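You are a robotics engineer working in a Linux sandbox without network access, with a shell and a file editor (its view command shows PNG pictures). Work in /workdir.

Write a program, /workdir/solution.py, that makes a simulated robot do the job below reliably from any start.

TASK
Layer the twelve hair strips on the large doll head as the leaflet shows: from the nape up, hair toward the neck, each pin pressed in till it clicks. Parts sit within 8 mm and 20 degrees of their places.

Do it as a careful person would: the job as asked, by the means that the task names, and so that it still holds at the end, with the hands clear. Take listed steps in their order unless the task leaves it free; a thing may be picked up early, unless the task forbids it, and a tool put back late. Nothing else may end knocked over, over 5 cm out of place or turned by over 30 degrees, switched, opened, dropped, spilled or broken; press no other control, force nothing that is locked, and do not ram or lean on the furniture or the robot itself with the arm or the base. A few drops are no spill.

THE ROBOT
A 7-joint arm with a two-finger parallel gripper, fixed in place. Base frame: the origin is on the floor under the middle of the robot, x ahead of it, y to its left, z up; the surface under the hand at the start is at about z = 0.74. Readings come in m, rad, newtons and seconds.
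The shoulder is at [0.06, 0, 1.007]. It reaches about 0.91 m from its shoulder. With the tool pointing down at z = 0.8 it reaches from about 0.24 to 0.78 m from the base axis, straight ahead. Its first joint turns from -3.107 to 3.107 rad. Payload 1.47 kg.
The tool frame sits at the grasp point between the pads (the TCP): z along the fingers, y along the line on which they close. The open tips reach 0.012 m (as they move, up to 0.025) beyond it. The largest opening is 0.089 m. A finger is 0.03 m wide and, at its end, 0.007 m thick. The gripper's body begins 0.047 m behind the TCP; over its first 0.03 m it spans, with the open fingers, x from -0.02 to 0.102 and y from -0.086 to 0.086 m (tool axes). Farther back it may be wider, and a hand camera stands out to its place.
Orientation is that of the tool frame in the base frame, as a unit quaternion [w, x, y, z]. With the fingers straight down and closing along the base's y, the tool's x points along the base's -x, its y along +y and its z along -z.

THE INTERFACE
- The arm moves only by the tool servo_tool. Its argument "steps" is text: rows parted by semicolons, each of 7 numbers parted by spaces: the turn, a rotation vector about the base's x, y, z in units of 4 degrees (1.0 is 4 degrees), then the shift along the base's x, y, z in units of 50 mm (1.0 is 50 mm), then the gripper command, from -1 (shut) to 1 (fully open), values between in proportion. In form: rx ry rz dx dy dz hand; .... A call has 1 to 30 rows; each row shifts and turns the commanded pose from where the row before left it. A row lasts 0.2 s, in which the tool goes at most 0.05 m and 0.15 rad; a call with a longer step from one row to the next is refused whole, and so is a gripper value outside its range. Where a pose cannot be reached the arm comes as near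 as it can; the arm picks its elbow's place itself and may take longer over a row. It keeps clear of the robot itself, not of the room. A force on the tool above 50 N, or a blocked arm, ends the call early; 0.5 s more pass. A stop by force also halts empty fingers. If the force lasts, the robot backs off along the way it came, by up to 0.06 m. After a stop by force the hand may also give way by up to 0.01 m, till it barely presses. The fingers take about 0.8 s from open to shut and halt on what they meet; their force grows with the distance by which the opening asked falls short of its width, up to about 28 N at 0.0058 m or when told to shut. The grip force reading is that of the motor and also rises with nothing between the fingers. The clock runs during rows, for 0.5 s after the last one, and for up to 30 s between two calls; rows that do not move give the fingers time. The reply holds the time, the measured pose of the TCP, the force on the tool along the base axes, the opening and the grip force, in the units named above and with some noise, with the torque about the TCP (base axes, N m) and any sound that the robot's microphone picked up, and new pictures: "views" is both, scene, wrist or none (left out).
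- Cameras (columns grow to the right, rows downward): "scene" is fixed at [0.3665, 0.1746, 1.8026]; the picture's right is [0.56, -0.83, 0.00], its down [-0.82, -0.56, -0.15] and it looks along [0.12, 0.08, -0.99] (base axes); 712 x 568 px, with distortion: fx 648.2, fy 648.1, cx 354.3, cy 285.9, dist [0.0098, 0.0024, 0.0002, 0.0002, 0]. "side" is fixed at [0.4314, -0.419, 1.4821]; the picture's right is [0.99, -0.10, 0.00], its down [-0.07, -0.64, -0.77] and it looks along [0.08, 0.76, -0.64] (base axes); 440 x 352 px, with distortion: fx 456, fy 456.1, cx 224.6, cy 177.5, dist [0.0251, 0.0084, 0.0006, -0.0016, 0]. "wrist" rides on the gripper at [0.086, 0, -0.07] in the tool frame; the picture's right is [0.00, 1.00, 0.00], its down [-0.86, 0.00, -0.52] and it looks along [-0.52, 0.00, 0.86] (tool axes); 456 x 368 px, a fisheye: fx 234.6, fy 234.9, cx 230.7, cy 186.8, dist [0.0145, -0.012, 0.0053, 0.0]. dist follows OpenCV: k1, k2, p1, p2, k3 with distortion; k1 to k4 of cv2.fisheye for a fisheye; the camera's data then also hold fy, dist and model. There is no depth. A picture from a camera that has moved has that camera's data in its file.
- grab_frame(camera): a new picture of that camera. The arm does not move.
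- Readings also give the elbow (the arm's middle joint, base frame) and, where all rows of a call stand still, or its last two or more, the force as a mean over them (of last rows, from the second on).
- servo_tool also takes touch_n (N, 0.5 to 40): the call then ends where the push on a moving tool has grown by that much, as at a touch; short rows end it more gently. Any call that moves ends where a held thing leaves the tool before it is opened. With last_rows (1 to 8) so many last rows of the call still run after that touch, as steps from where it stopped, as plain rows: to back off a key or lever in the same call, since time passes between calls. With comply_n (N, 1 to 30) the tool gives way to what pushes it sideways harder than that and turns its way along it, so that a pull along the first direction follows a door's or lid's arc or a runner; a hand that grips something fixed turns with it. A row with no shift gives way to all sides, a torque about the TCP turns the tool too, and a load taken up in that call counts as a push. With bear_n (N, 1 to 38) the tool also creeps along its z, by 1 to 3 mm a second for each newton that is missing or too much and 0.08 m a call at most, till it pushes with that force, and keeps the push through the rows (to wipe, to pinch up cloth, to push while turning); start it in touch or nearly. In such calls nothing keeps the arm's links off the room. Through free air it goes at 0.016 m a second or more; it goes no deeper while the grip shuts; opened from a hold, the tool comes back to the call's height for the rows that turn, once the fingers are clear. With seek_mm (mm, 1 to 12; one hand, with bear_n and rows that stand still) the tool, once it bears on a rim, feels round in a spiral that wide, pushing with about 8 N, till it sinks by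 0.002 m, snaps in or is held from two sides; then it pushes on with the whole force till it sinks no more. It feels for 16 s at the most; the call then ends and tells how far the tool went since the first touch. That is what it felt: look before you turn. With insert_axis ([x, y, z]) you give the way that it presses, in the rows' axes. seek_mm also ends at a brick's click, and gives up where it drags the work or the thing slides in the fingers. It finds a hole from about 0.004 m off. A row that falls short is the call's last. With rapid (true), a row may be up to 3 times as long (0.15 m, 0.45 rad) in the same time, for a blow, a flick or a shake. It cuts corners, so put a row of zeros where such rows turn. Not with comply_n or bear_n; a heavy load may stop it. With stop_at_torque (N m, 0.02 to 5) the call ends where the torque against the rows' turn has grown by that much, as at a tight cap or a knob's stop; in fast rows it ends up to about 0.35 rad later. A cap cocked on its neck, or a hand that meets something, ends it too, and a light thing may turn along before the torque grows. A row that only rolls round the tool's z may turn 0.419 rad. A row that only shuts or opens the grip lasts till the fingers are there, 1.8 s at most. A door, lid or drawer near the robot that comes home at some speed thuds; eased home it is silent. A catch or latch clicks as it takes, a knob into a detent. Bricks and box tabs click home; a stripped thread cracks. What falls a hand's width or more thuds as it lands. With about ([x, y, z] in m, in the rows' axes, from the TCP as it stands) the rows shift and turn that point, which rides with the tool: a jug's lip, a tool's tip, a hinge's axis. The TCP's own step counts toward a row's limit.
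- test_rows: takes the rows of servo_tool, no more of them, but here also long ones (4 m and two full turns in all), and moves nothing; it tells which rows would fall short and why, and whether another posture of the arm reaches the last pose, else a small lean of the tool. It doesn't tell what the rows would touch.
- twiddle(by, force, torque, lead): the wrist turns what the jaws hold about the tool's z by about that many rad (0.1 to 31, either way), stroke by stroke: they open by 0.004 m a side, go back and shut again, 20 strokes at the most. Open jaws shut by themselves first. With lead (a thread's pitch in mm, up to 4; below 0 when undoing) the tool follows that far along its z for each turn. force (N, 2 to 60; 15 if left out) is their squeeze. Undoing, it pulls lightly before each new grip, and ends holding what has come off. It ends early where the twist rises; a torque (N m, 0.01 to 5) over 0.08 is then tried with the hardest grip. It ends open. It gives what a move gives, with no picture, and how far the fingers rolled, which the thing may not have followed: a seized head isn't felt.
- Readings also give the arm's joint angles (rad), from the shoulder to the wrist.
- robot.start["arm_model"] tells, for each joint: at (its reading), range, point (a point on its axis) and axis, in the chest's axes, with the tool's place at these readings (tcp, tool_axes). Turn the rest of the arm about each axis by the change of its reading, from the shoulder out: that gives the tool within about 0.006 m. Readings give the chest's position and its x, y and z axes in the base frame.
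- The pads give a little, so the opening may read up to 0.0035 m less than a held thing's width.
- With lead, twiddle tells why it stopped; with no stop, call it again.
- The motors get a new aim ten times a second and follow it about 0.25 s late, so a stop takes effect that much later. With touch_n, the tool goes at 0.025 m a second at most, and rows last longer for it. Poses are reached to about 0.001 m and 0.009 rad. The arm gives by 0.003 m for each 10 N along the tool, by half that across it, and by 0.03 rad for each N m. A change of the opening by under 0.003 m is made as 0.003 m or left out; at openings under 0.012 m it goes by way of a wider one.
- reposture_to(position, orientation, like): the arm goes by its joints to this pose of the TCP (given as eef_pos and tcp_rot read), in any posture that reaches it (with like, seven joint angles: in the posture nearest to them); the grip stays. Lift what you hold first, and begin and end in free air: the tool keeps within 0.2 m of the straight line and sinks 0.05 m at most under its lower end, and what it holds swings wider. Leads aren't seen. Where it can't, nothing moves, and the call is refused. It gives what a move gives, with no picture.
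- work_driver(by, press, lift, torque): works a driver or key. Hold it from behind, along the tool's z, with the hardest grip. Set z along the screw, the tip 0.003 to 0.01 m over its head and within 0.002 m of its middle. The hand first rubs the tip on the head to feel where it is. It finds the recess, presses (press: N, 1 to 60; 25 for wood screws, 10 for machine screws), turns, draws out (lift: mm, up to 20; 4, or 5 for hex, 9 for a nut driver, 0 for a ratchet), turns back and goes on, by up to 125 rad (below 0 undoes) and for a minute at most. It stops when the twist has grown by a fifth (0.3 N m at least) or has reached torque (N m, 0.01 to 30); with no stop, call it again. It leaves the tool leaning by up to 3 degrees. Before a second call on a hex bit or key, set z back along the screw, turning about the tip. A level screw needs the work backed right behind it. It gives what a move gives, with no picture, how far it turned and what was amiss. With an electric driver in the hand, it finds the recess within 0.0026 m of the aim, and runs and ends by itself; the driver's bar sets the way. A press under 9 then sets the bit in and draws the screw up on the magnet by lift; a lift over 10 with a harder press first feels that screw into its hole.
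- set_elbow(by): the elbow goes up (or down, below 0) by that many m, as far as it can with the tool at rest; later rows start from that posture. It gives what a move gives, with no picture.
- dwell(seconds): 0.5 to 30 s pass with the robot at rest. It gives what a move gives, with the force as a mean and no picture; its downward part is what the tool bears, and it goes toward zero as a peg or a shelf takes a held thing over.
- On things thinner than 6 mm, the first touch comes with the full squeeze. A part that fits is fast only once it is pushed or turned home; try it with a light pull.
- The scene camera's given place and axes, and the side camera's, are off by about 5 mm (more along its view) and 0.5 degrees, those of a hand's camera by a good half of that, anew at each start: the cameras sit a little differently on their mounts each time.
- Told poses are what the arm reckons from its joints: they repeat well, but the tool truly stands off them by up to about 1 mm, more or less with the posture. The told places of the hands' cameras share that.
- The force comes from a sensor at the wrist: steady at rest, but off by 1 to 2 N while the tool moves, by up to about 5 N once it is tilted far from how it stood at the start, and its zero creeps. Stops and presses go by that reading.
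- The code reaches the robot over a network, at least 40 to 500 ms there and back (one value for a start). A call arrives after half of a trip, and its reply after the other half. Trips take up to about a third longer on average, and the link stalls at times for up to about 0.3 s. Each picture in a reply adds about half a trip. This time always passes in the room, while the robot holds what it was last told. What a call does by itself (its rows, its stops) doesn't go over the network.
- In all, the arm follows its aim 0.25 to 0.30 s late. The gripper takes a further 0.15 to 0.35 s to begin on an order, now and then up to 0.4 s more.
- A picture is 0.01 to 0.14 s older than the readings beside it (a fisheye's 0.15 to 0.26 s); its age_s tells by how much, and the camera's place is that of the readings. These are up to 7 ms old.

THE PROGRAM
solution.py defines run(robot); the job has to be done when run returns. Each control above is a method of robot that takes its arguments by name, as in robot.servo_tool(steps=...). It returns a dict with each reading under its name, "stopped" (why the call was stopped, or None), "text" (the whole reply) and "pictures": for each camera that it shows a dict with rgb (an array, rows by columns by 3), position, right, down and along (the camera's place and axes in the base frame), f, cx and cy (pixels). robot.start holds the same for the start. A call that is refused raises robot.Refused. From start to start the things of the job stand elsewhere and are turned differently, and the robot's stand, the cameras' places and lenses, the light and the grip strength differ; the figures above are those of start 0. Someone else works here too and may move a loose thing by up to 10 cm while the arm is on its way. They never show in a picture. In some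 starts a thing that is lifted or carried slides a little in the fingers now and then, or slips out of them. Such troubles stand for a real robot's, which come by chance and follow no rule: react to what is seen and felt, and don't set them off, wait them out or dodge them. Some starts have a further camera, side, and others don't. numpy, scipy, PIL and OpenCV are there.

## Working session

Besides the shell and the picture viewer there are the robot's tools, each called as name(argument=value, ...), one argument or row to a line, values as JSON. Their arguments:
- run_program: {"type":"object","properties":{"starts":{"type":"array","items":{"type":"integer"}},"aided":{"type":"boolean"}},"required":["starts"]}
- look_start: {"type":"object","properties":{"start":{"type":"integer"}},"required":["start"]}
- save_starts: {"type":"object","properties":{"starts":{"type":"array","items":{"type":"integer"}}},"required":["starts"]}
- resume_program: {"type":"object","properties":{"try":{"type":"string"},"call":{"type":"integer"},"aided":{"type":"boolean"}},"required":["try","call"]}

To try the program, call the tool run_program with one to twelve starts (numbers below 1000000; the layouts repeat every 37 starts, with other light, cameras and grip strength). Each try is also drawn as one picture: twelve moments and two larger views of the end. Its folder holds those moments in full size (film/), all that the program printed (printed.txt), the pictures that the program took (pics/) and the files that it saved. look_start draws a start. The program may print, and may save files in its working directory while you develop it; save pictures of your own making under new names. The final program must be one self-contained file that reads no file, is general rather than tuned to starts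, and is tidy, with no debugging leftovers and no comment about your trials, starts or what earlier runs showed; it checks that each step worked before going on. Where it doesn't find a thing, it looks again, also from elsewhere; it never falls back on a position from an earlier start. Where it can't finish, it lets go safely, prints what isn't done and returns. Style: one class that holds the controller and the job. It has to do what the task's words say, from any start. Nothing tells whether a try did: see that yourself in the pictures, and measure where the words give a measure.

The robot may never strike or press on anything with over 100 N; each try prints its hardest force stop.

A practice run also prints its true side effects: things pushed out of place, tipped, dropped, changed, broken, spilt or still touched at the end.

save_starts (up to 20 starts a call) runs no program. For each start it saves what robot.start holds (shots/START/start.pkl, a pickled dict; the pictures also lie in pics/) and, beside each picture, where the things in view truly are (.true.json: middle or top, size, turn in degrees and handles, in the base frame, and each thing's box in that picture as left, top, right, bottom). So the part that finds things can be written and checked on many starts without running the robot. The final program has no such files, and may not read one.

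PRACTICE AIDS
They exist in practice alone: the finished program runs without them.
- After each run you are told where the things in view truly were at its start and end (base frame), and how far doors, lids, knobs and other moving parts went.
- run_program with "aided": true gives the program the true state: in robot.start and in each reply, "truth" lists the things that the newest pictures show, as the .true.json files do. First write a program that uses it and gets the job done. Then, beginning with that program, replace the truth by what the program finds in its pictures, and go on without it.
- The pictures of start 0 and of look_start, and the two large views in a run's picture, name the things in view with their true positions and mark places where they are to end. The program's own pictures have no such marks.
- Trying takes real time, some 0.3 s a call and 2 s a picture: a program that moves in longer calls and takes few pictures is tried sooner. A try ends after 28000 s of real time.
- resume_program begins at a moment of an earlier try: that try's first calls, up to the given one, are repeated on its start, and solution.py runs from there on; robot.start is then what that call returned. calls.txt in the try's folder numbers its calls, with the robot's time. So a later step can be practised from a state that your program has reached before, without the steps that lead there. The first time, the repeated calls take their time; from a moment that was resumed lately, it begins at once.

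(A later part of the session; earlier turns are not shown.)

```bash
cd /workdir; cat src/e_strips.py src/f_plan.py
```

```text
    # ---------------------------------------------------------------- seeing strips

    def cover_depth(self, eye, lines):
        """How far along each line, as a multiple of it, the fixture first blocks the view from the eye."""
        start, ways = apply(inverse(self.station), eye[None])[0], lines @ self.station[:3, :3]
        depth = np.minimum(start[2] / np.maximum(-ways[..., 2], 1e-6), 9.0)
        for mirror in ([1, 1, 1], [1, -1, 1]):
            origin, way = start * mirror, ways * mirror + 1e-9
            for box in FIXTURE_BOXES:
                low, high = (box[:, 0] - origin) / way, (box[:, 1] - origin) / way
                enter, leave = np.minimum(low, high).max(-1), np.maximum(low, high).min(-1)
                depth = np.where((enter < leave) & (enter > 0), np.minimum(depth, enter), depth)
            square = (way ** 2).sum(-1)
            for ball in FIXTURE_BALLS[:-1]:
                nearest = way @ (ball[:3] - origin) / square
                inside = nearest ** 2 - (((ball[:3] - origin) ** 2).sum() - ball[3] ** 2) / square
                depth = np.where((inside > 0) & (nearest > 0), np.minimum(depth, nearest - np.sqrt(np.abs(inside))), depth)
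        return depth

    def patch(self, view, centre, others=()):
        """The red shape round a point, as a camera aimed straight at it would see it."""
        eye = view.frame[:3, 3]
        reach, along = np.linalg.norm(centre - eye), unit(centre - eye)
        right = unit(np.cross(view.frame[:3, 1], along))
        axes = np.array([right, np.cross(along, right), along])
        grid = (np.arange(PATCH) - (PATCH - 1) / 2) * PATCH_PIXEL
        lines = np.dstack([*np.meshgrid(grid, grid), np.full((PATCH, PATCH), reach)]) @ axes
        pixels = project(view, eye + lines).astype(np.float32)
        blind = cv2.remap(view.hidden, pixels, None, cv2.INTER_NEAREST, borderValue=1)
        for other in others:
            local = (apply(other, COARSE_BALLS[:, :3]) - eye) @ axes.T
            if local[:, 2].min() > 0.02:
                spots = local[:, :2] / local[:, 2:] * reach / PATCH_PIXEL + (PATCH - 1) / 2
                hull = cv2.convexHull(np.round(spots).astype(np.int32))
                cv2.fillConvexPoly(blind, hull, 1)
                cv2.polylines(blind, [hull], True, 1, int(11 * MM * reach / local[:, 2].min() / PATCH_PIXEL))
        cover = np.kron(self.cover_depth(eye, lines[1::3, 1::3]), np.ones((3, 3))) * reach
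        cover = cv2.erode(np.where(blind > 0, 0, cover), np.ones((7, 7)))
        red = cv2.GaussianBlur(cv2.remap(view.red, pixels, None, cv2.INTER_CUBIC), (0, 0), 0.8) > RED
        red = (red & (blind == 0) & (cover > reach - 0.05)).astype(np.uint8)
        red = cv2.morphologyEx(red, cv2.MORPH_CLOSE, cv2.getStructuringElement(cv2.MORPH_ELLIPSE, (9, 9)))
        shapes = [c for c in cv2.findContours(red, cv2.RETR_EXTERNAL, cv2.CHAIN_APPROX_NONE)[0]
                  if cv2.contourArea(c) > 150 and cv2.pointPolygonTest(c, (PATCH / 2, PATCH / 2), True) > -36]
        red = cv2.drawContours(np.zeros_like(red), shapes, -1, 1, -1)
        distance = cv2.distanceTransform(1 - red, cv2.DIST_L2, 5) - cv2.distanceTransform(red, cv2.DIST_L2, 5)
        distance = cv2.GaussianBlur(np.clip(distance - 0.5 * np.sign(distance), -60, 60), (0, 0), 0.8) * PATCH_PIXEL
        slope = unit(np.dstack(np.gradient(distance)[::-1]))
        edge = np.concatenate([c[::3, 0] for c in shapes] + [np.zeros((0, 2), int)])
        edge = (edge + 0.5 * slope[edge[:, 1], edge[:, 0]] - (PATCH - 1) / 2) * PATCH_PIXEL
        return SimpleNamespace(eye=eye, reach=reach, axes=axes, cover=cover, distance=distance, slope=slope, edge=edge,
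                               weight=min(1.0, 0.15 / reach) ** 2)

    def support_misses(self, frames):
        """How far strips reach into the fixture, and how far their two ends float above it, like outline_misses."""
        points, each = apply(frames, STRIP_BODY), np.arange(len(frames))[:, None]
        probes = self.fixture_distance(points + np.r_[np.zeros((1, 3)), MM * np.eye(3)][:, None, None])
        gaps, normals = probes[0], unit(np.moveaxis(probes[1:] - probes[0], 0, -1))
        pin = apply(inverse(self.station), points[:, 1])
        sunk = (np.linalg.norm(pin[:, None] - RACK_HOLES, axis=2).min(1) < 6 * MM) | (pin[:, 0] < TABLE_FRONT + 3 * MM)
        gaps[sunk | (np.abs(pin[:, 1] - TABLE_SEAM) < 7 * MM), :2] = 1.0
        ends = np.c_[gaps[:, :len(BOUND_END)].argmin(1), gaps[:, len(BOUND_END):].argmin(1) + len(BOUND_END)]
        misses = np.hstack([-gaps, gaps[each, ends]])
        weights = np.broadcast_to(np.r_[20, np.full(len(STRIP_BODY) - 1, 8), 20, 12], misses.shape) * (misses > -0.3 * MM)
        return misses, weights, np.hstack([points, points[each, ends]]), np.hstack([-normals, normals[each, ends]])

    def fit_poses(self, frames, patches, balls, stride, softness):
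        """Moves each strip pose to fit the patches and to rest on something; gives the poses and how badly they fit."""
        each, evidence = np.arange(len(frames))[:, None], sum(patch.weight for patch in patches)
        for soft in softness:
            points, middles = apply(frames, balls[:, :3]), apply(frames, STRIP_MIDDLE)
            terms = [self.support_misses(frames)]
            for patch in patches:
                misses, weights, ball, ways = outline_misses(patch, points, balls, stride)
                terms.append((misses + 0.2 * MM, weights * patch.weight / evidence, points[each, ball], ways))
            misses, weights, places, ways = (np.concatenate(part, 1) for part in zip(*terms))
            misses = np.maximum(misses, 0)
            cost = (weights * np.log1p((np.minimum(misses, 8 * MM) / MM) ** 2)).sum(1)
            weights = weights * np.where(misses > 0, 1, 0.02) / (1 + (misses / soft) ** 2)
            rows = np.dstack([ways, np.cross(places - middles, ways) / 0.02])
            normal = np.swapaxes(rows * weights[..., None], 1, 2)
            steps = -np.linalg.solve(normal @ rows + 0.2 * np.eye(6), normal @ misses[..., None])[..., 0]
            steps *= np.minimum(1.3, 6 * MM / (np.linalg.norm(steps, axis=1, keepdims=True) + 1e-9))
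            spins = Rotation.from_rotvec(steps[:, 3:] / 0.02).as_matrix()
            frames = pose(spins, middles[:, 0] + steps[:, :3]) @ pose(None, -middles[:, 0]) @ frames
        return frames, cost

    def fit_strip(self, views, centre, others=(), guess=None):
        """The pose of the strip near a point, searched afresh unless guessed, and its misfit; None without one."""
        patches = [patch for patch in (self.patch(view, centre, others) for view in views)
                   if len(patch.edge) > 15 and (patch.cover > patch.reach - 0.01)[60:120, 60:120].mean() > 0.35]
        if len(patches) < min(2, len(views)):
            return None, np.inf
        if guess is None:
            lying = np.array([turn("z", yaw) @ turn("y", roll) @ turn("x", -12 * (roll == 0)) @ shift(0, -0.021, -0.005)
                              for yaw in range(0, 360, 45) for roll in (0, 60, -60, 180)])
            frames, costs = self.fit_poses(pose(None, centre) @ lying, patches, COARSE_BALLS, 3,
                                           np.linspace(6, 2, 16) * MM)
            frames = frames[np.argsort(costs)]
            frames = frames[~np.triu(angle_between(frames[:, None], frames[None]) < 12, 1).any(0)][:4]
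        else:
            frames = guess[None]
        frames, costs = self.fit_poses(frames, patches, FINE_BALLS, 1, np.linspace(2.5, 1, 12) * MM)
        return frames[costs.argmin()], costs.min()

    def find_strips(self, views):
        """Poses of the strips that lie round the head."""
        x, y, z = np.meshgrid(np.arange(-186, 246, 3), np.arange(-330, 331, 3), (5, 12, 19), indexing="ij")
        cells = apply(self.station, np.stack([x, y, z], -1).reshape(-1, 3) * MM)
        votes, looks = np.zeros(len(cells)), np.zeros(len(cells))
        for view in views:
            eye, pixels = view.frame[:3, 3], project(view, cells)
            seen = (sample(view.hidden, pixels) == 0) & (self.cover_depth(eye, cells - eye) > 1)
            seen &= ~self.behind_head(eye, cells, self.hair_margin())
            looks += seen
            votes += seen & (sample(view.red, pixels) > RED)
        filled = (votes >= np.maximum(1, 0.7 * looks)) * np.minimum(votes / 2, 1)
        found = []
        for _ in range(24):
            mass = cv2.GaussianBlur(filled.reshape(x.shape).sum(2), (0, 0), 3)
            if mass.max() < 0.25:
                break
            peak = cells.reshape(x.shape + (3,))[np.unravel_index(mass.argmax(), mass.shape)][1]
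            near = np.linalg.norm((cells - peak)[:, :2], axis=1) < 0.028
            frame, misfit = self.fit_strip(views, np.average(cells[near], 0, filled[near]), found)
            filled[np.linalg.norm((cells - peak)[:, :2], axis=1) < 0.015] = 0
            if misfit < 3 * GOOD_FIT:
                filled[cKDTree(apply(frame, COARSE_BALLS[:, :3])[:, :2]).query(cells[:, :2], distance_upper_bound=0.012)[0] < 1] = 0
                found.append(frame)
        return found

    def viewpoints(self, strip, toward):
        """Tool poses for close pictures of a strip from two or three sides, near the given tool pose if it can be."""
        centre, points = apply(strip.frame, STRIP_MIDDLE)[0], apply(strip.frame, COARSE_BALLS[::3, :3])
        yaw, pitch = np.array(list(product(range(0, 360, 30), (-20, 0, 20, 40)))).T
        ranges = ((0.115, 28), (0.135, 12), (0.16, 28), (0.19, 12), (0.24, 12))
        tools = np.concatenate([self.facing(centre, distance, hand_down(yaw, pitch), raised) for distance, raised in ranges])
        room = self.travel_clearance(tools)
        tools, room = tools[room > 15 * MM], room[room > 15 * MM]
        joints, usable = self.solve(tools)
        usable &= self.arm_clearance(joints) > 0
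        eyes = (tools @ CAMERA)[:, :3, 3]
        blocked = [np.mean((self.cover_depth(eye, points - eye) < 0.95) | self.behind_head(eye, points, self.hair_margin()))
                   for eye in eyes]
        costs = (np.linalg.norm(eyes - centre, axis=1) / 0.03 + 8 * np.array(blocked) + np.maximum(0.03 - room, 0) / 0.015
                 + 0.4 * np.abs(joints - self.solve(toward[None])[0]).sum(1) + 0.4 * joints[:, 2] ** 2)
        costs[~usable] = np.inf
        sights = unit(eyes - centre)
        while np.isfinite(costs).any():
            best = costs.argmin()
            apart = np.degrees(np.arccos(np.clip(sights @ sights[best], -1, 1)))
            costs = np.where(apart < 12, np.inf, costs + np.maximum(45 - apart, 0) / 8)
            yield tools[best]

    def hair_margin(self):
        return 16 * MM if self.seated else 2 * MM

    def inspect(self, strip, toward):
        """Measures a strip's pose from close by; True if a strip was seen there and its shape fits."""
        views, centre = [], apply(strip.frame, STRIP_MIDDLE)[0]
        for tool in islice(self.viewpoints(strip, toward), 6):
            if self.go(tool):
                views.append(self.look())
                if len(views) < 2:
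                    continue
                frame, misfit = self.fit_strip(views, centre, self.other_strips(strip))
                if frame is not None and np.linalg.norm(apply(frame, STRIP_MIDDLE)[0] - centre) > 8 * MM:
                    centre = apply(frame, STRIP_MIDDLE)[0]
                    frame, misfit = self.fit_strip(views, centre, self.other_strips(strip))
                self.report("inspect", len(views), misfit, frame, strip.frame)
                if misfit < GOOD_FIT + 15 * (len(views) - 2):
                    strip.frame, strip.measured = frame, True
                    return True
                if len(views) == (3 if frame is None else 4):
                    break
        return False

    def held_offsets(self):
        """How far the bound end and the hair of the held strip are seen from where they should be."""
        view, balls = self.look(), FINE_BALLS[np.abs(FINE_BALLS[:, 0]) < 6 * MM]
        eye = apply(inverse(self.tool), view.frame[None, :3, 3])[0]
        lines = apply(self.held, balls[:, :3]) - eye
        reach = np.linalg.norm(lines, axis=1)
        bearings = np.arctan2(-lines[:, 0], lines[:, 2])
        front, rear = (bearings - balls[:, 3] / reach), (bearings + balls[:, 3] / reach)
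        angles = np.linspace(front.min() - 0.12, rear.max() + 0.12, 300)
        fan = np.stack(np.broadcast_arrays(-np.sin(angles), np.linspace(-0.03, 0.03, 9)[:, None], np.cos(angles)), -1)
        red = sample(view.red, project(view, apply(self.tool, eye + 0.14 * fan))).mean(0) > RED
        runs = np.flatnonzero(np.diff(np.r_[0, red, 0])).reshape(-1, 2)
        if not len(runs):
            return np.full(2, np.inf)
        first, last = runs[np.diff(runs).argmax()]
        return np.array([(angles[first] - front.min()) * reach[front.argmin()],
                         (angles[last - 1] - rear.max()) * reach[rear.argmax()]])

    # ---------------------------------------------------------------- planning

    def effort(self, stages, strips, costs):
        """Adds to the costs how tight and awkward the stages (tool poses, openings) are; infinite if impossible.

        The arm has to reach the first stage and the last."""
        costs, spare = np.array(costs, float), np.full(len(costs), 1.0)
        for tools, opening in stages:
            alive = np.isfinite(costs) & (spare > 0)
            fingers, hand = self.hand_clearance(tools[alive], np.broadcast_to(opening, costs.shape)[alive], strips)
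            spare[alive] = np.min([spare[alive], fingers - 1.2 * MM, (hand - 3 * MM) / 3], 0)
        costs += np.where(spare > 0, 2.5 * np.clip(1 - spare / (3 * MM), 0, 1) ** 2, np.inf)
        for tools, _ in (stages[0], stages[-1]):
            alive = np.isfinite(costs)
            if alive.any():
                joints, usable = self.solve(tools[alive])
                strain = 0.4 * joints[:, 2] ** 2 + 2 * np.maximum([0.75, 0.5] - joints[:, [3, 5]], 0).sum(1)
                strain += np.maximum(np.abs(joints[:, 4]) - 1, 0)
                costs[alive] += np.where(usable & (self.arm_clearance(joints) > 0), strain, np.inf)
        return costs

    def can_come_to(self, tool, opening):
        return self.way_out(tool, self.solve(tool[None])[0][0], opening) is not None

    def seat_pose(self, hole, height=0.0):
        return self.station @ SEATS[hole] @ shift(z=SEAT_HEIGHT + height)

    def seating_costs(self, hole):
        """What it takes to press a pin into this hole with each of the pinning grasps."""
        seated, poised = self.seat_pose(hole) @ PINNING.tool, self.seat_pose(hole, POISED) @ PINNING.tool
        stages = [(seated, 18 * MM), (seated, 25 * MM), (seated @ shift(z=-HOVER), 25 * MM), (poised, 18 * MM)]
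        return self.effort(stages, self.other_strips(), PINNING.cost)

    @staticmethod
    def lift(frames):
        """The first move with a strip: along its pin if it stands on it, as the pin may be in a hole; else up."""
        return pose(None, 14 * MM * np.where(frames[..., 2:3, 2] > 0.9, frames[..., :3, 2], [0, 0, 1]))

    def picking_costs(self, frames, grasps, costs, strips):
        """What it takes to pick strips up with these grasps, and the opening to come with."""
        tools, best = frames @ grasps.tool, []
        for gap, reluctance in ((10 * MM, 0), (6 * MM, 0.6)):
            opening = grasps.width + gap
            stages = [(tools, opening), (shift(z=MM) @ tools, grasps.width), (self.lift(frames) @ tools, grasps.width),
                      (tools @ shift(z=-HOVER / 2), opening), (tools @ shift(z=-HOVER), opening)]
            best.append(self.effort(stages, strips, costs + reluctance))
        return np.minimum(*best), grasps.width + np.where(best[0] <= best[1], 10 * MM, 6 * MM)

    def best_pick(self, strip, grasps, costs, limit):
        """The easiest of these grasps that the hand can come to, or None if none costs less than the limit."""
        others, tools = self.other_strips(strip), strip.frame @ grasps.tool
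        costs = costs + strip.failures * self.chance.random(len(costs))
        order = np.flatnonzero((costs < limit) & (tools[:, 2, 2] < -0.3))
        tips = apply(tools[order], hand_points(grasps.width[order] + 6 * MM)[:, TIP_CORNERS])
        order = order[self.room_distance(tips).min(1) > 1.2 * MM]
        order, best = order[np.argsort(costs[order], kind="stable")], None
        for some in np.split(order, range(200, len(order), 200)):
            if not len(some) or limit < costs[some[0]]:
                break
            totals, openings = self.picking_costs(strip.frame, grasps[some], costs[some], others)
            for k in np.argsort(totals)[:4]:
                if totals[k] < limit and self.can_come_to(tools[some[k]] @ shift(z=-HOVER), openings[k]):
                    limit = totals[k]
                    best = SimpleNamespace(strip=strip, start=tools[some[k]], grasp=grasps[some[k]], opening=openings[k],
                                           cost=totals[k])
        return best

    def free_places(self):
        """Level frames on the table at which a strip could lie, and how near each comes to other things."""
        if self.places is None:
            x, y, yaw = np.array(list(product(range(-120, 215, 15), range(-195, 226, 15), range(0, 360, 30)))).T
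            places = self.station @ shift(x * MM, y * MM) @ turn("z", yaw) @ shift(y=-19 * MM)
            body = apply(places @ LYING, STRIP_BODY[[0, 2, 5, 10, 13, -1, -6, -13, -18, -31, -36]])
            body[..., 2] = self.station[2, 3] + 12 * MM
            flat = apply(inverse(self.station), body)
            room = np.minimum(self.room_distance(body, table=False), flat[..., 0] - TABLE_FRONT - 20 * MM)
            room = np.minimum(room, flat[..., 1] - TABLE_SEAM - 8 * MM).min(1)
            places, room = places[room > 8 * MM], room[room > 8 * MM]
            self.places = places, np.maximum(30 * MM - room, 0) / (10 * MM) + self.crampedness(places @ LYING, ())
        places, costs = self.places
        room = self.strips_distance(apply(places @ LYING, STRIP_BODY[::4]), self.other_strips()).min(1)
        costs = np.where(room > 12 * MM, costs + np.maximum(35 * MM - room, 0) / (10 * MM), np.inf)
        order = np.argsort(costs)[:np.isfinite(costs).sum()]
        return places[order], costs[order]

    def best_puts(self, hole, steepest):
        """Tool poses at which to let go of the held strip, first those from which it can be taken for this hole."""
        places, costs = self.free_places()
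        others, opening = self.other_strips(), self.width + RELEASE
        tools = places @ laying(inverse(self.held)[None], np.array([self.width]), steepest)[0]
        costs = costs + self.chance.random(len(costs)) * (0.3 if (tools[0] @ self.held)[2, 2] > 0.5 else 1.5)
        pinning, totals = self.seating_costs(hole).argmin(), np.full(len(places), np.inf)
        for some in np.split(np.arange(len(places)), range(250, len(places), 250)):
            if not len(some) or totals.min() < costs[some].min() + 0.5:
                break
            totals[some] = self.effort([(tools[some], opening), (tools[some] @ shift(z=-HOVER), opening),
                                        (shift(z=HOVER) @ tools[some], opening)], others, costs[some])
            some = some[np.isfinite(totals[some])]
            again = self.picking_costs(places[some] @ LYING, PINNING[np.full(len(some), pinning)], np.zeros(len(some)), others)
            totals[some] += np.minimum(again[0], 10)
        return tools[np.argsort(totals)[:np.isfinite(totals).sum()]]

    def crampedness(self, frames, strips):
        """How hard it is for the hand to come at strips in these poses, 0 at best."""
        spots = apply(frames, np.array([[0, 19, 0], [-16, -12, 0], [16, -12, 0], [-14, 52, 0], [14, 52, 0]]) * MM)
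        spots[..., 2] = self.station[2, 3] + 12 * MM
        room = np.minimum(self.room_distance(spots, table=False), self.strips_distance(spots, strips) + 6 * MM)
        x, y, _ = np.moveaxis(apply(inverse(self.station), spots), -1, 0)
        under = np.maximum(0.115 - np.hypot(x - np.clip(x, -0.03, 0), y), 0)
        brink = np.maximum(TABLE_FRONT + 20 * MM - x, 0)
        far = np.maximum(np.linalg.norm((spots - self.model_points[0])[..., :2], axis=-1) - 0.69, 0)
        tight = np.maximum(np.array([42, 12, 12, 12, 12]) * MM - room, 0) + 0.6 * under + brink + 0.3 * far
        return tight @ np.array([4, 1.5, 1.5, 1, 1]) / (40 * MM)

    def push_starts(self, strip):
        """Poses of the shut hand beside a strip, level directions in which it would push it, and their costs."""
        body, centre = apply(strip.frame, STRIP_BODY), apply(strip.frame, STRIP_CENTRE)[0]
        yaws, (pitch, roll) = np.repeat(np.arange(0, 360, 15), len(PUSH_LEANS)), np.tile(PUSH_LEANS.T, 24)
        attitudes = hand_down(yaws, pitch, roll) @ shift(z=-fingertip(0))
        usable = self.solve(pose(None, centre) @ attitudes)[1]
        usable &= self.hand_clearance(pose(None, centre) @ attitudes, 0)[1] > -20 * MM
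        which, side, offset, level = np.array(list(product(np.flatnonzero(usable), (0, 90, 180, 270),
                                                           (-18, -9, 0, 9, 18), (1.5, 15.5)))).reshape(-1, 4).T
        which = which.astype(int)
        heading = turn("z", yaws[which] + side)
        ways = heading[:, :3, 0]
        tools = pose(None, centre + heading[:, :3, 1] * offset[:, None] * MM) @ attitudes[which]
        tools[:, 2, 3] += self.station[2, 3] + level * MM - apply(tools, FINGERTIPS)[..., 2].min(1)
        touch, near = (finger_travel(tools, ways, body, margin).min(1) for margin in (0, 3.5 * MM))
        useful = np.isfinite(touch) & (touch - np.nan_to_num(near) < 20 * MM)
        tools, ways = pose(None, ways[useful] * near[useful, None]) @ tools[useful], ways[useful]
        costs = (np.hypot(pitch, roll)[which] / 40) ** 2 + 0.6 * (side % 180 == 0) + 0.3 * (level > 2) + np.abs(offset) / 40
        others, tips = self.other_strips(strip), apply(tools, FINGERTIPS)
        room = np.minimum(self.room_distance(tips), self.strips_distance(tips, others)).min(1)
        keep = (room > 1.4 * MM) & (room < 3 * MM) & ((level[useful] < 2) | (self.room_distance(tips).min(1) < 3 * MM))
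        tools, ways, costs = tools[keep], ways[keep], costs[useful][keep]
        keep = self.hand_clearance(tools, 0, others)[1] > 4 * MM
        return tools[keep], ways[keep], costs[keep]

    def pushed(self, frames, tools, ways):
        """Where strips get to between the shut fingers and the fixture; and how far the fingers still reach into them."""
        each, aside = np.arange(len(frames)), MM * np.array([[1, 0, 0], [0, 1, 0], [-1, 0, 0], [0, -1, 0]])
        for _ in range(2):
            points = apply(frames, STRIP_BODY)
            travel = finger_travel(tools, ways, points)
            travel[travel < -12 * MM] = np.inf
            depths = np.maximum(-travel.min(1), 0)
            frames = give_way(frames, points[each, travel.argmin(1)], ways * depths[:, None])
            points = apply(frames, STRIP_RIM)
            gaps = self.fixture_distance(points + [0, 0, 1.5 * MM], table=False)
            contacts = points[each, gaps.argmin(1)]
            normals = self.fixture_distance(contacts[:, None] + aside, table=False) @ aside / (2 * MM * MM)
            frames = give_way(frames, contacts, normals * np.maximum(-gaps.min(1), 0)[:, None])
        return frames, depths

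    def best_push(self, strip):
        """How to push a strip to where the hand has more room: the tool poses at the start and the end, or None."""
        tools, ways, costs = self.push_starts(strip)
        costs = costs + self.chance.random(len(costs)) * (0.1 + 0.5 * strip.pushes)
        some = np.argsort(costs + self.chance.random(len(costs)))[:1500]
        tools, ways, costs, others = tools[some], ways[some], costs[some], self.other_strips(strip)

        frames, options, alive = np.tile(strip.frame, (len(tools), 1, 1)), [], np.arange(len(tools))
        rim, before = apply(strip.frame, STRIP_RIM), self.crampedness(strip.frame, others)
        front = min(apply(inverse(self.station), rim)[:, 0].min() - MM, TABLE_FRONT + 18 * MM)
        apart = min(self.strips_distance(rim, others).min(), 0) - 3 * MM
        per_metre = np.where(apply(tools, FINGERTIPS)[..., 2].min(1) > self.station[2, 3] + 8 * MM, 25, 6)
        for length in np.arange(1, 25) * 5 * MM:
            ends = pose(None, ways[alive] * length) @ tools[alive]
            frames, depths = self.pushed(frames, ends, ways[alive])
            points, tips = apply(frames, STRIP_RIM), apply(ends, FINGERTIPS)
            free = (depths < 3.5 * MM) & (self.room_distance(points, table=False).min(1) > -4 * MM)
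            free &= (self.room_distance(tips).min(1) > 1.4 * MM) & (self.strips_distance(tips, others).min(1) > MM)
            free &= self.strips_distance(points, others).min(1) > apart
            free &= apply(inverse(self.station), points)[..., 0].min(1) > front
            moved = np.linalg.norm(points - rim, axis=-1).max(1)[free] > 12 * MM
            alive, frames, ends = alive[free], frames[free], ends[free]
            totals = costs[alive] / 2 + self.crampedness(frames, others) - before + per_metre[alive] * length
            options += zip(totals[moved], alive[moved], ends[moved])
        options.sort(key=lambda option: option[0])
        for first in range(0, min(len(options), 2400), 200):
            totals, which, ends = map(np.array, zip(*options[first:first + 200]))
            starts = tools[which]
            stages = [starts, (starts + ends) / 2, starts @ shift(z=-HOVER), ends @ shift(z=-HOVER), ends]
            totals += self.effort([(shift(z=2 * MM) @ stage, 0) for stage in stages], others, np.zeros(len(totals))) / 2
            for k in np.argsort(totals)[:min(4, np.isfinite(totals).sum())]:
                if self.can_come_to(starts[k] @ shift(z=-HOVER), MM):
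                    return SimpleNamespace(strip=strip, start=starts[k], end=ends[k], grasp=None, cost=totals[k])
        return None
```

```bash
cd /workdir; cat src/g_hand.py src/h_job.py src/dev.py src/x6.py; cat dv.py
```

```text
    # ---------------------------------------------------------------- handling strips

    def holding(self):
        return self.held is not None and self.opening == 0 and self.width > 0.7 * MM

    def back_off(self, target):
        """Draws the hand back to a pose in free air."""
        self.move(target, rest=1)
        self.settle()

    def feel_to(self, target, step=4 * MM):
        """Goes gently to a pose; True unless something holds the hand up short of it."""
        for _ in range(2):
            if self.move(target, step=step, rest=1, touch_n=3.5) or np.linalg.norm((self.tool - target)[:3, 3]) < 1.5 * MM:
                return True
            step /= 2
        return False

    def pick(self, plan):
        """Takes up a strip; True if it is in the hand."""
        strip, grasp = plan.strip, plan.grasp
        tool = strip.frame @ grasp.tool
        hover = tool @ shift(z=-HOVER)
        self.set_opening(plan.opening)
        if not self.go(hover):
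            return False
        self.settle()
        strip.measured = False
        if self.feel_to(tool):
            self.set_opening(0)
            self.report("grip", grasp.name, grasp.width, self.width)
            self.held = inverse(grasp.tool)
            if self.holding() and self.move(self.lift(strip.frame) @ self.aim, step=4 * MM, rest=1) and self.holding():
                self.loose = [other for other in self.loose if other is not strip]
                return True
            self.held = None
            self.set_opening(plan.opening)
        else:
            self.report("pick blocked", (inverse(tool) @ self.tool)[:3, 3], self.force)
        self.back_off(hover)
        return False

    def put_down(self, hole):
        """Lays the held strip on a free part of the table; True if it got there."""
        for tool in (tool for steepest in PUT_PITCHES for tool in self.best_puts(hole, steepest)[:16:3]):
            if not self.holding():
                break
            if self.go(shift(z=HOVER) @ tool) and self.holding():
                self.move(shift(z=8 * MM) @ tool, step=4 * MM, touch_n=5) and self.move(tool, step=2 * MM, touch_n=3)
                frame, self.held = self.tool @ self.held, None
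                self.report("put", frame, (self.tool - tool)[2, 3])
                self.set_opening(self.width + RELEASE)
                self.back_off(self.aim @ shift(z=-HOVER))
                self.loose.append(SimpleNamespace(frame=frame, measured=False, failures=0, pushes=0))
                return True
        return False

    def height_over(self, hole):
        """How far the held strip stands above its seat."""
        return (inverse(self.seat_pose(hole)) @ self.tool @ self.held)[2, 3]

    def pin(self, hole):
        """Presses the held strip's pin into a hole; True if it clicked."""
        grasp, axis = inverse(self.held), self.seat_pose(hole)[:3, 2]
        overs = np.array([self.seat_pose(hole, height) @ grasp for height in (0.06, 0.04, 0.022, POISED)])
        if not any(self.holding() and self.go(over) for over in overs[self.solve(overs)[1]]):
            return False
        if not (self.move(self.seat_pose(hole, POISED) @ grasp, step=0.012, rest=1) and self.holding()):
            return False
        self.settle()
        self.report("in hand near", self.held_offsets())
        self.clicked, free = False, self.force
        self.move(self.seat_pose(hole, -4 * MM) @ grasp, step=1.2 * MM, touch_n=3)
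        self.report("touch", self.height_over(hole), (self.force - free) @ self.seat_pose(hole)[:3, :3])
        if self.height_over(hole) > 5 * MM:
            self.move(self.aim, rest=2, bear_n=12, seek_mm=4, insert_axis=(-axis).tolist())
            self.report("seek", self.height_over(hole), [l for l in self.reply["text"].splitlines() if "since" in l])
            self.aim = self.tool
        while not self.clicked and (self.force - free) @ axis < 30 and self.height_over(hole) > -4 * MM:
            self.move(pose(None, -2 * MM * axis) @ self.aim, step=MM, rest=1)
        self.report("press", self.height_over(hole), (self.force - free) @ self.seat_pose(hole)[:3, :3], "snap" if self.clicked else "NO CLICK")
        self.move(pose(None, ((self.tool - self.aim)[:3, 3] @ axis) * axis) @ self.aim, rest=1)
        if not self.clicked:
            self.back_off(self.seat_pose(hole, POISED) @ grasp)
            return False
        self.held = None
        self.set_opening(25 * MM)
        self.back_off(self.aim @ shift(z=-HOVER))
        self.seated.append(hole)
        return True

    def push(self, plan):
        """Pushes a strip along with the shut fingers, their tips just clear of what they felt under them."""
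        hover, way = plan.start @ shift(z=-HOVER), pose(None, (plan.end - plan.start)[:3, 3])
        self.set_opening(0)
        if not self.go(hover):
            return False
        self.settle()
        plan.strip.measured = False
        if self.move(shift(z=3 * MM) @ plan.start, step=4 * MM, touch_n=4):
            self.move(shift(z=-4 * MM) @ plan.start, step=MM, touch_n=3)
        height = (self.tool - plan.start)[2, 3]
        self.report("push down", height)
        done = height < 4 * MM
        if done:
            self.aim = self.tool
            start = shift(z=max(height, -2.5 * MM) + 1.2 * MM) @ plan.start
            self.move(start)
            self.move(way @ start, step=4 * MM, rest=1, touch_n=6)
            self.report("pushed", (self.tool - start)[:3, 3], self.force)
            plan.strip.frame = pose(None, 0.7 * (self.tool - start)[:3, 3] * [1, 1, 0]) @ plan.strip.frame
            self.move(pose(None, -2 * MM * unit(way[:3, 3])) @ self.aim)
        self.back_off(self.aim @ shift(z=-HOVER))
        return done

    # ---------------------------------------------------------------- the job

    def search(self, views=None):
        """Looks over the station afresh for the strips that are still loose."""
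        known, self.loose = self.loose, []
        for frame in self.find_strips(views or self.survey(SURVEY, 30)):
            failures, pushes = max([(0, 0)] + [(old.failures, old.pushes) for old in known
                                               if np.linalg.norm((old.frame - frame)[:3, 3]) < 0.03])
            self.loose.append(SimpleNamespace(frame=frame, measured=False, failures=failures, pushes=pushes))
        self.report("search", len(self.loose), len(self.seated))

    def review(self):
        """Looks at the head and strikes off the seats that show no strip."""
        self.popped = False
        spots = apply(self.station @ SEATS, np.array(list(product((-4, 0, 4), (0, 4, 8), [SEAT_HEIGHT / MM + 7]))) * MM)
        for view in self.survey(SURVEY[4:5]):
            red = (sample(view.red, project(view, spots)) > RED).mean(1)
            self.report("review", red.round(1).tolist())
            self.seated = [hole for hole in self.seated if red[hole] > 0.5]

    def choose(self, hole, strips):
        """What to do next with one of these strips: take it for the hole, carry it to a free place, or push it."""
        seating = self.seating_costs(hole)
        plans = [self.best_pick(strip, PINNING, seating, seating.min() + 3) for strip in strips if strip.failures < 2]
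        if any(plans):
            return min(filter(None, plans), key=lambda plan: plan.cost + 2 * plan.strip.failures - plan.strip.measured)
        for strip in sorted(strips, key=lambda s: self.crampedness(s.frame, self.other_strips(s)) + 2 * (s.failures + s.pushes)):
            least = CARRYING.cost[(strip.frame @ CARRYING.tool)[:, 2, 2] < -0.8].min()
            plan = self.best_pick(strip, CARRYING, CARRYING.cost, least + 5 + strip.pushes) if strip.failures < 3 else None
            push = None if plan else self.best_push(strip)
            if not plan and (push is None or push.cost > -1):
                plan = self.best_pick(strip, CARRYING, CARRYING.cost, 99)
            plan = plan or push
            if plan:
                return plan
        return None

    def step(self, hole):
        """Brings one strip nearer to being pinned; False if the map of the strips can't be trusted any more."""
        plan = self.choose(hole, self.loose)
        if plan is None:
            return False
        strip = plan.strip
        if not strip.measured:
            if not self.inspect(strip, plan.start):
                strip.failures += 1
                return False
            plan = self.choose(hole, [strip])
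        if plan is None:
            strip.failures += 1
            return True
        self.report_plan(hole, plan)
        if plan.grasp is None:
            strip.failures, strip.pushes = 0 if self.push(plan) else strip.failures, strip.pushes + 1
            return True
        if not self.pick(plan):
            strip.failures += 1
        elif plan.grasp.name == "pinning" and self.pin(hole):
            return True
        if self.holding() and not self.put_down(hole) and self.holding():
            raise Stuck("a strip could not be laid down")
        lost, self.held = self.held is not None, None
        return not lost

    def work(self):
        if not self.locate_station():
            raise Stuck("the doll head was not found")
        self.tag = "survey"
        views = self.survey(SURVEY)
        self.tag = ""
        if not self.calibrate(views):
            raise Stuck("the holes in the doll head could not be measured")
        self.report("station", self.station[:3, 3].round(4).tolist(), np.degrees(np.arctan2(self.station[1, 0], self.station[0, 0])).round(2).item().__str__())
        self.search(views)
        for _ in range(45):
            if self.popped or len(self.seated) == len(SEATS):
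                self.review()
            if len(self.seated) == len(SEATS):
                return
            if not self.step(min(set(range(len(SEATS))) - set(self.seated))):
                self.search()
        raise Stuck("the tries ran out")


import pickle, time, os
np.set_printoptions(precision=4, suppress=True, linewidth=170)
def _f(x):
    if isinstance(x,np.ndarray) and x.shape==(4,4):
        c=apply(x,STRIP_MIDDLE)[0]*1e3
        return '<%.1f %.1f %.1f y%.0f t%.0f>'%(*c,(np.degrees(np.arctan2(x[1,0],x[0,0]))+360)%360-180,np.degrees(np.arccos(np.clip(x[2,2],-1,1))))
    if isinstance(x,np.ndarray): return '['+' '.join(_f(float(v)) for v in x)+']'
    if isinstance(x,float): return '%.1fmm'%(x*1e3) if abs(x)<0.0999 else '%.1f'%x
    return str(x)
class Dev(DollHairJob):
    def __init__(s, robot):
        s.log=[]; s.tag=''; s.clock=0; s.calls=0; s.notes=open('notes.txt','w'); s.states=[]; s.full=open('full.txt','w')
        super().__init__(robot)
    def report(s,*a):
        print('%.0f/%d'%(s.clock,s.calls-1),*map(_f,a),file=s.notes,flush=True)
    def note(s, reply):
        super().note(reply); s.clock=reply.get('clock',s.clock); s.reply=reply; s.calls+=1
        if s.stopped and 'as much as was asked' not in s.stopped: s.report('   STOP',s.stopped[:150],s.force,s.width)
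        print(s.calls-1,s.clock,s.tool[:3,3],s.joints.round(2).tolist(),s.force,s.width,(s.stopped or '')[:60],file=s.full,flush=True)
        for l in reply['text'].splitlines():
            if l.startswith('heard') and 'snap' not in l: s.report('   ',l)
    def look(s, camera='wrist'):
        v=super().look(camera); s.calls+=1; v.tag=s.tag; v.clock=s.clock; v.call=s.calls-1; v.held=s.held; s.log.append(v); return v
    def swing(s, joints, target=None):
        ok=super().swing(joints,target)
        if not ok or np.abs(s.joints-joints).max()>0.5: s.report('   swing',ok,joints.round(2).tolist(),s.joints.tolist())
        return ok
    def go(s,target):
        ok=super().go(target)
        if not ok: s.report('   go failed',target[:3,3].round(3).tolist(),s.tool[:3,3].round(3).tolist(),s.joints.tolist())
        return ok
    def report_plan(s,k,p):
        F=inverse(s.station)@p.strip.frame; g=p.grasp
        at='at %s hair %.0f tilt %.0f fails %d'%((apply(F,STRIP_MIDDLE)[0]*1e3).round().astype(int).tolist(),np.degrees(np.arctan2(F[1,1],F[0,1])),np.degrees(np.arccos(F[2,2])),p.strip.failures)
        hand='hand %.0f,%.0f cost %.1f'%(np.degrees(np.arcsin(p.start[2,0])),np.degrees(np.arcsin(p.start[2,1])),p.cost)
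        if g is None: s.report('PUSH',at,hand,'z%.0f'%((apply(p.start,FINGERTIPS)[:,2].min()-0.74)*1e3),((p.end-p.start)[:2,3]@s.station[:2,:2]*1e3).round().tolist())
        elif g.name=='pinning': s.report('PIN',k,at,hand,'lean %.0f'%np.degrees(np.arctan2(-g.tool[1,2],-g.tool[2,2])))
        else: s.report('CARRY',at,hand,g.name,'skew %d'%g.skew)
        s.states.append(dict(call=s.calls-1,loose=[dict(vars(x)) for x in s.loose],seated=list(s.seated),plan=p.start))
    def save(s):
        pickle.dump(dict(views=[{k:x for k,x in vars(v).items() if k not in ('red','hidden')} for v in s.log],station=s.station,fix=s.camera_fix,states=s.states),open('log.pkl','wb'))

def run(robot):
    j=Dev(robot)
    try:
        j.work()
    except Stuck as e: print(e)
    finally:
        print('seated',len(j.seated),'cpu %.0f'%time.process_time())
        j.save()
import pickle, sys, cv2, numpy as np, json
from lib import *
from mont import mont
np.set_printoptions(precision=4, suppress=True, linewidth=170)
def loadlog(run):
    L=pickle.load(open(f'runs/{run}/log.pkl','rb')); L['views']=[SimpleNamespace(**v) for v in L['views']]
    for v in L['views']:
        if v.fisheye: v.red=redness(v); v.hidden=DollHairJob.hidden(v)
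    return L
def offline(start,L=None):
    st=pickle.load(open(f'shots/{start%37}/start.pkl','rb'))
    j=DollHairJob(SimpleNamespace(start=st))
    if L: j.station=L['station']; j.camera_fix=L['fix']
    return j
def bgr(v,g=1.0): return np.ascontiguousarray((255*(v.rgb[...,::-1]/255.)**g).astype(np.uint8))
def dots(im,px,col=(0,255,0),s=1,r=2):
    for p in np.reshape(px,(-1,2)):
        if np.abs(p).max()<1e4: cv2.circle(im,tuple(np.round(((p+0.5)*s-0.5)*16).astype(int).tolist()),int(r*16),col,1,cv2.LINE_AA,4)
def zoom(v,c,half=0.036,n=300,g=0.7):
    a=unit(np.asarray(c)-v.frame[:3,3]); r=unit(np.cross(a,[0,0,1])); d=np.cross(a,r)
    t=np.linspace(-half,half,n); P=np.asarray(c)+t[None,:,None]*r+t[:,None,None]*d
    uv=project(v,P).astype(np.float32)
    im=cv2.remap(bgr(v,g),uv[...,0],uv[...,1],cv2.INTER_CUBIC)
    def pr(Q):
        q=np.asarray(Q)-v.frame[:3,3]; q=q*(np.linalg.norm(np.asarray(c)-v.frame[:3,3])/(q@a))[...,None]
        return np.stack([q@r,q@d],-1)/half*(n-1)/2+(n-1)/2
    return im,pr
def label(im,t): cv2.putText(im,t,(3,14),0,0.45,(255,0,0),1,cv2.LINE_AA); return im

def overlay(v,frame,balls=None,half=0.034,n=220,g=0.7,centre=None):
    balls=FINE_BALLS if balls is None else balls
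    c=apply(frame,STRIP_MIDDLE)[0] if centre is None else centre
    im,pr=zoom(v,c,half,n,g); P=apply(frame,balls[:,:3]); m=np.zeros((n,n),np.uint8); L=np.linalg.norm(c-v.frame[:3,3])
    for p,q,r in zip(pr(P),P,balls[:,3]): cv2.circle(m,tuple(np.round(p*16).astype(int).tolist()),int(16*r*L/np.linalg.norm(q-v.frame[:3,3])/half*(n-1)/2),1,-1,8,4)
    cv2.drawContours(im,cv2.findContours(m,cv2.RETR_EXTERNAL,cv2.CHAIN_APPROX_NONE)[0],-1,(0,255,0),1)
    a,b=pr(apply(frame,np.array([[0,0,0],[0,0,-10.3]])*MM)); dots(im,[a,b],(255,0,0),r=1.5)
    return im
def describe(frame):
    c=apply(frame,STRIP_MIDDLE)[0]
    return '[%.1f %.1f %.1f] yaw %.1f tilt %.1f'%(*(c*1e3),np.degrees(np.arctan2(frame[1,0],frame[0,0]))+180,np.degrees(np.arccos(frame[2,2])))
def truth(start):
    T=[]
    import glob
    for f in glob.glob(f'shots/{start%37}/pics/*.true.json'):
        for t in json.load(open(f))['things']:
            if 'strip' in t['name'] and not any(np.allclose(t['centre'],u['centre']) for u in T): T.append(t)
    return T
def versus(frame,T):
    c=apply(frame,np.array([[0,19.5,0.5]])*MM)[0]; t=min(T,key=lambda t:np.linalg.norm(c-t['centre']))
    yaw=np.degrees(np.arctan2(frame[1,0],frame[0,0]))+180
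    return (c-t['centre'])*1e3,(yaw-t['yaw']+180)%360-180,np.degrees(np.arccos(frame[2,2]))-t['tilt'],t['tilt']
```

View /workdir/start0/pics/000_side.png

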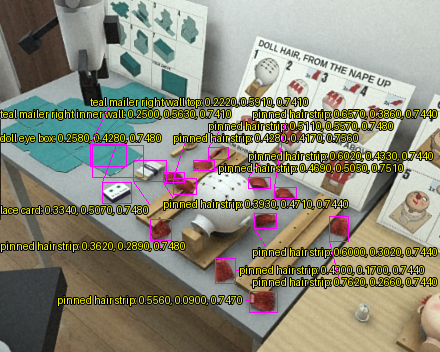

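```bash
cd /workdir; ls runs | tail -20; ls runs/$(ls runs | tail -1); cat t16.py; cat t28.py; cat t29.py; cat t31.py; nproc
```

```text
010_start1
010_start27
011_start1
011_start10
011_start18
011_start28
012_start1
012_start10
012_start11
012_start18
012_start27
012_start28
013_start11
013_start16
013_start18
013_start20
013_start24
013_start28
013_start36
013_start4
calls.txt
film
film.png
full.txt
log.pkl
notes.txt
pics
printed.txt
solution.py
from dv import *
import time
lay=pickle.load(open('lay.pkl','rb'))
for s in map(int,sys.argv[1:]):
    j=offline(s); j.report=lambda *a:None; j.station=lay[s]['station']; j.loose=[SimpleNamespace(frame=f,failures=0,pushes=0,measured=False) for f in lay[s]['strips']]; out=[]
    for n in range(30):
        k=len(j.seated)
        if k==12: break
        t0=time.time(); p=j.choose(k,j.loose)
        if p is None: out.append('NONE'); break
        st=p.strip; tilt=np.degrees(np.arccos(st.frame[2,2]))
        if p.grasp is None:
            f=st.frame[None]; way=(p.end-p.start)[:3,3]; L=np.linalg.norm(way)
            for d in np.arange(1,L/0.005+0.5)*0.005: e=(pose(None,way/L*d)@p.start)[None]; f=j.pushed(f,e,way[None]/L)[0]
            w=lambda f:'%d,%d'%tuple(apply(inverse(j.station)@f,STRIP_MIDDLE)[0,:2]*1e3); out.append('push%.0f(%s>%s %.0fs)'%(tilt,w(st.frame),w(f[0]),time.time()-t0)); st.frame=f[0]; st.pushes+=1; continue
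        j.loose=[x for x in j.loose if x is not st]
        if p.grasp.name=='pinning': j.seated.append(k); out.append('%d:%.0f'%(k,np.degrees(np.arctan2(-p.grasp.tool[1,2],-p.grasp.tool[2,2])))); continue
        j.held=inverse(p.grasp.tool); j.width=p.grasp.width; t1=time.time(); T=j.best_puts(k,1.15)
        if not len(T): out.append('NOPUT'); break
        F=T[0]@j.held; j.held=None; t2=np.degrees(np.arccos(F[2,2]))
        c=apply(F,STRIP_MIDDLE)[0]; yaw=np.degrees(np.arctan2(-F[0,1],F[1,1])); base=shift(c[0],c[1],0.74)@turn('z',yaw)@shift(y=-0.019)
        if t2<25: fr=base@LYING
        else:
            R=turn('y',-74.5*np.sign(F[2,0]))@turn('x',6); R=shift(z=-apply(R,STRIP_BODY)[:,2].min())@R; fr=base@R
        j.loose.append(SimpleNamespace(frame=fr,failures=0,pushes=0,measured=False))
        out.append('[%.0f>%.0f %s%d c%.1f %.1fs+%.1fs]'%(tilt,t2,p.grasp.name,p.grasp.skew,p.cost,t1-t0,time.time()-t1))
    print('L%d'%s,' '.join(out),flush=True)
from dv import *
lay=pickle.load(open('lay.pkl','rb'))
print(len(CARRYING))
j=offline(1); j.station=lay[1]['station']
def rest(R): return shift(z=-apply(R,STRIP_BODY)[:,2].min())@R
for name,R in [('flip',rest(turn('y',180)@turn('x',-7.5))),('74',rest(turn('y',74.5)@turn('x',6))),('47',rest(turn('y',46)@turn('x',-8)))]:
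  print(name,(apply(R,STRIP_BODY)[[0,2,3,4,5,-1,-2,-25,-26],2]*1e3).round(1))
  for yaw in range(0,360,60):
    F=j.station@shift(0.15,0.0)@turn('z',yaw)@shift(y=-0.019)@R
    st=SimpleNamespace(frame=F,failures=0,pushes=0,measured=False); j.loose=[st]
    p=j.choose(0,[st])
    if p.grasp is None: print(yaw,'push'); continue
    j.held=inverse(p.grasp.tool); j.width=p.grasp.width; j.loose=[]; T=j.best_puts(0,1.15); G=T[0]@j.held; j.held=None
    print(yaw,p.grasp.name,p.grasp.skew,'c%.1f'%p.cost,'pitch %.0f'%np.degrees(np.arcsin(p.start[2,0])),'tips z',((apply(p.start,hand_points(p.grasp.width)[TIP_CORNERS])[[0,1,4,5],2]-0.74)*1e3).round(1),'put tilt %.0f pitch %.0f fall %.1f n %d'%(np.degrees(np.arccos(G[2,2])),np.degrees(np.arcsin(T[0][2,0])),(apply(G,STRIP_BODY)[:,2].min()-0.74)*1e3,len(T)))
from dv import *
def rest(R): return shift(z=-apply(R,STRIP_BODY)[:,2].min())@R
R=rest(turn('y',180)@turn('x',-7.5)); C=CARRYING; T=R@C.tool
P=apply(T,hand_points(C.width+6*MM)); room=P[...,2]-HAND[:,3]; f=room[:,HAND[:,3]==0].min(1); h=room[:,HAND[:,3]>0].min(1)
f2=apply(T,hand_points(C.width))[...,2][:,HAND[:,3]==0].min(1)
print('least',C.cost[T[:,2,2]<-0.8].min())
ok=np.flatnonzero((np.minimum(f,f2)>0.0003)&(h>0.003)&(T[:,2,2]<-0.3))
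L=laying(C.tool,C.width)[0]@inverse(C.tool)
for k in ok[np.argsort(C.cost[ok])][:16]:
    print(C.name[k],C.skew[k],'c%.1f'%C.cost[k],'pitch %.0f roll %.0f'%tuple(np.degrees(np.arcsin(T[k,2,:2]))),'f %.1f %.1f h %.1f'%(f[k]*1e3,f2[k]*1e3,h[k]*1e3),'tilt %.0f up %.2f'%(np.degrees(np.arccos(L[k,2,2])),L[k,2,1]))
print()
ok=np.flatnonzero((C.name=='length')&(np.abs(np.degrees(np.arcsin(T[:,2,0]))+22)<5)&(T[:,2,2]<0)&(np.abs(T[:,2,1])<0.05)&(C.skew==7))
for k in ok[np.argsort(C.cost[ok])][:8]:
    print(C.name[k],C.skew[k],'c%.1f'%C.cost[k],'pitch %.0f roll %.0f'%tuple(np.degrees(np.arcsin(T[k,2,:2]))),'f %.1f %.1f h %.1f'%(f[k]*1e3,f2[k]*1e3,h[k]*1e3),'tilt %.0f up %.2f'%(np.degrees(np.arccos(L[k,2,2])),L[k,2,1]))
from dv import *
import re
def parts(j,tool,op,seated):
    P=apply(tool,hand_points(op)); strips=[j.station@SEATS[k] for k in seated]
    d=np.minimum(j.room_distance(P),j.strips_distance(P,strips))-HAND[:,3]
    out=[]
    for m in (HAND[:,3]==0,HAND[:,3]>0):
        k=np.flatnonzero(m)[d[m].argmin()]; out.append(((HAND[k,:4]*1e3).round().astype(int).tolist(),round(float(d[k])*1e3,1),(apply(inverse(j.station),P[k:k+1])[0]*1e3).round().tolist()))
    return out
for run,calls,op in [('013_start11',(279,280,305,306),0.047),('013_start28',(275,276,277,299,416),0.028),('013_start24',(624,625),0.047)]:
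    L=loadlog(run); j=offline(int(run.split('start')[1]),L); full={int(l.split()[0]):l for l in open(f'runs/{run}/full.txt')}
    for c in calls:
        l=full[c]; a=re.findall(r'\[[^\]]*\]',l); q=np.array(eval(a[1])); p=np.array([float(x) for x in a[0][1:-1].split()])
        T=j.forward(q[None])[0][0]; T[:3,3]=p; st=[s for s in L['states'] if s['call']<=c][-1]
        print(run,c,a[0],a[2],l[-22:-1],*parts(j,T,op,st['seated']),'arm %.0f'%(j.arm_clearance(q[None])[0]*1e3))
lay=pickle.load(open('lay.pkl','rb'))
print({s:[(apply(inverse(l['station'])@f,STRIP_MIDDLE)[0,:2]*1e3).round().astype(int).tolist() for f in l['strips'] if f[2,2]<-0.5] for s,l in (lay.items() if isinstance(lay,dict) else enumerate(lay)) if any(f[2,2]<-0.5 for f in l['strips'])})
2
```

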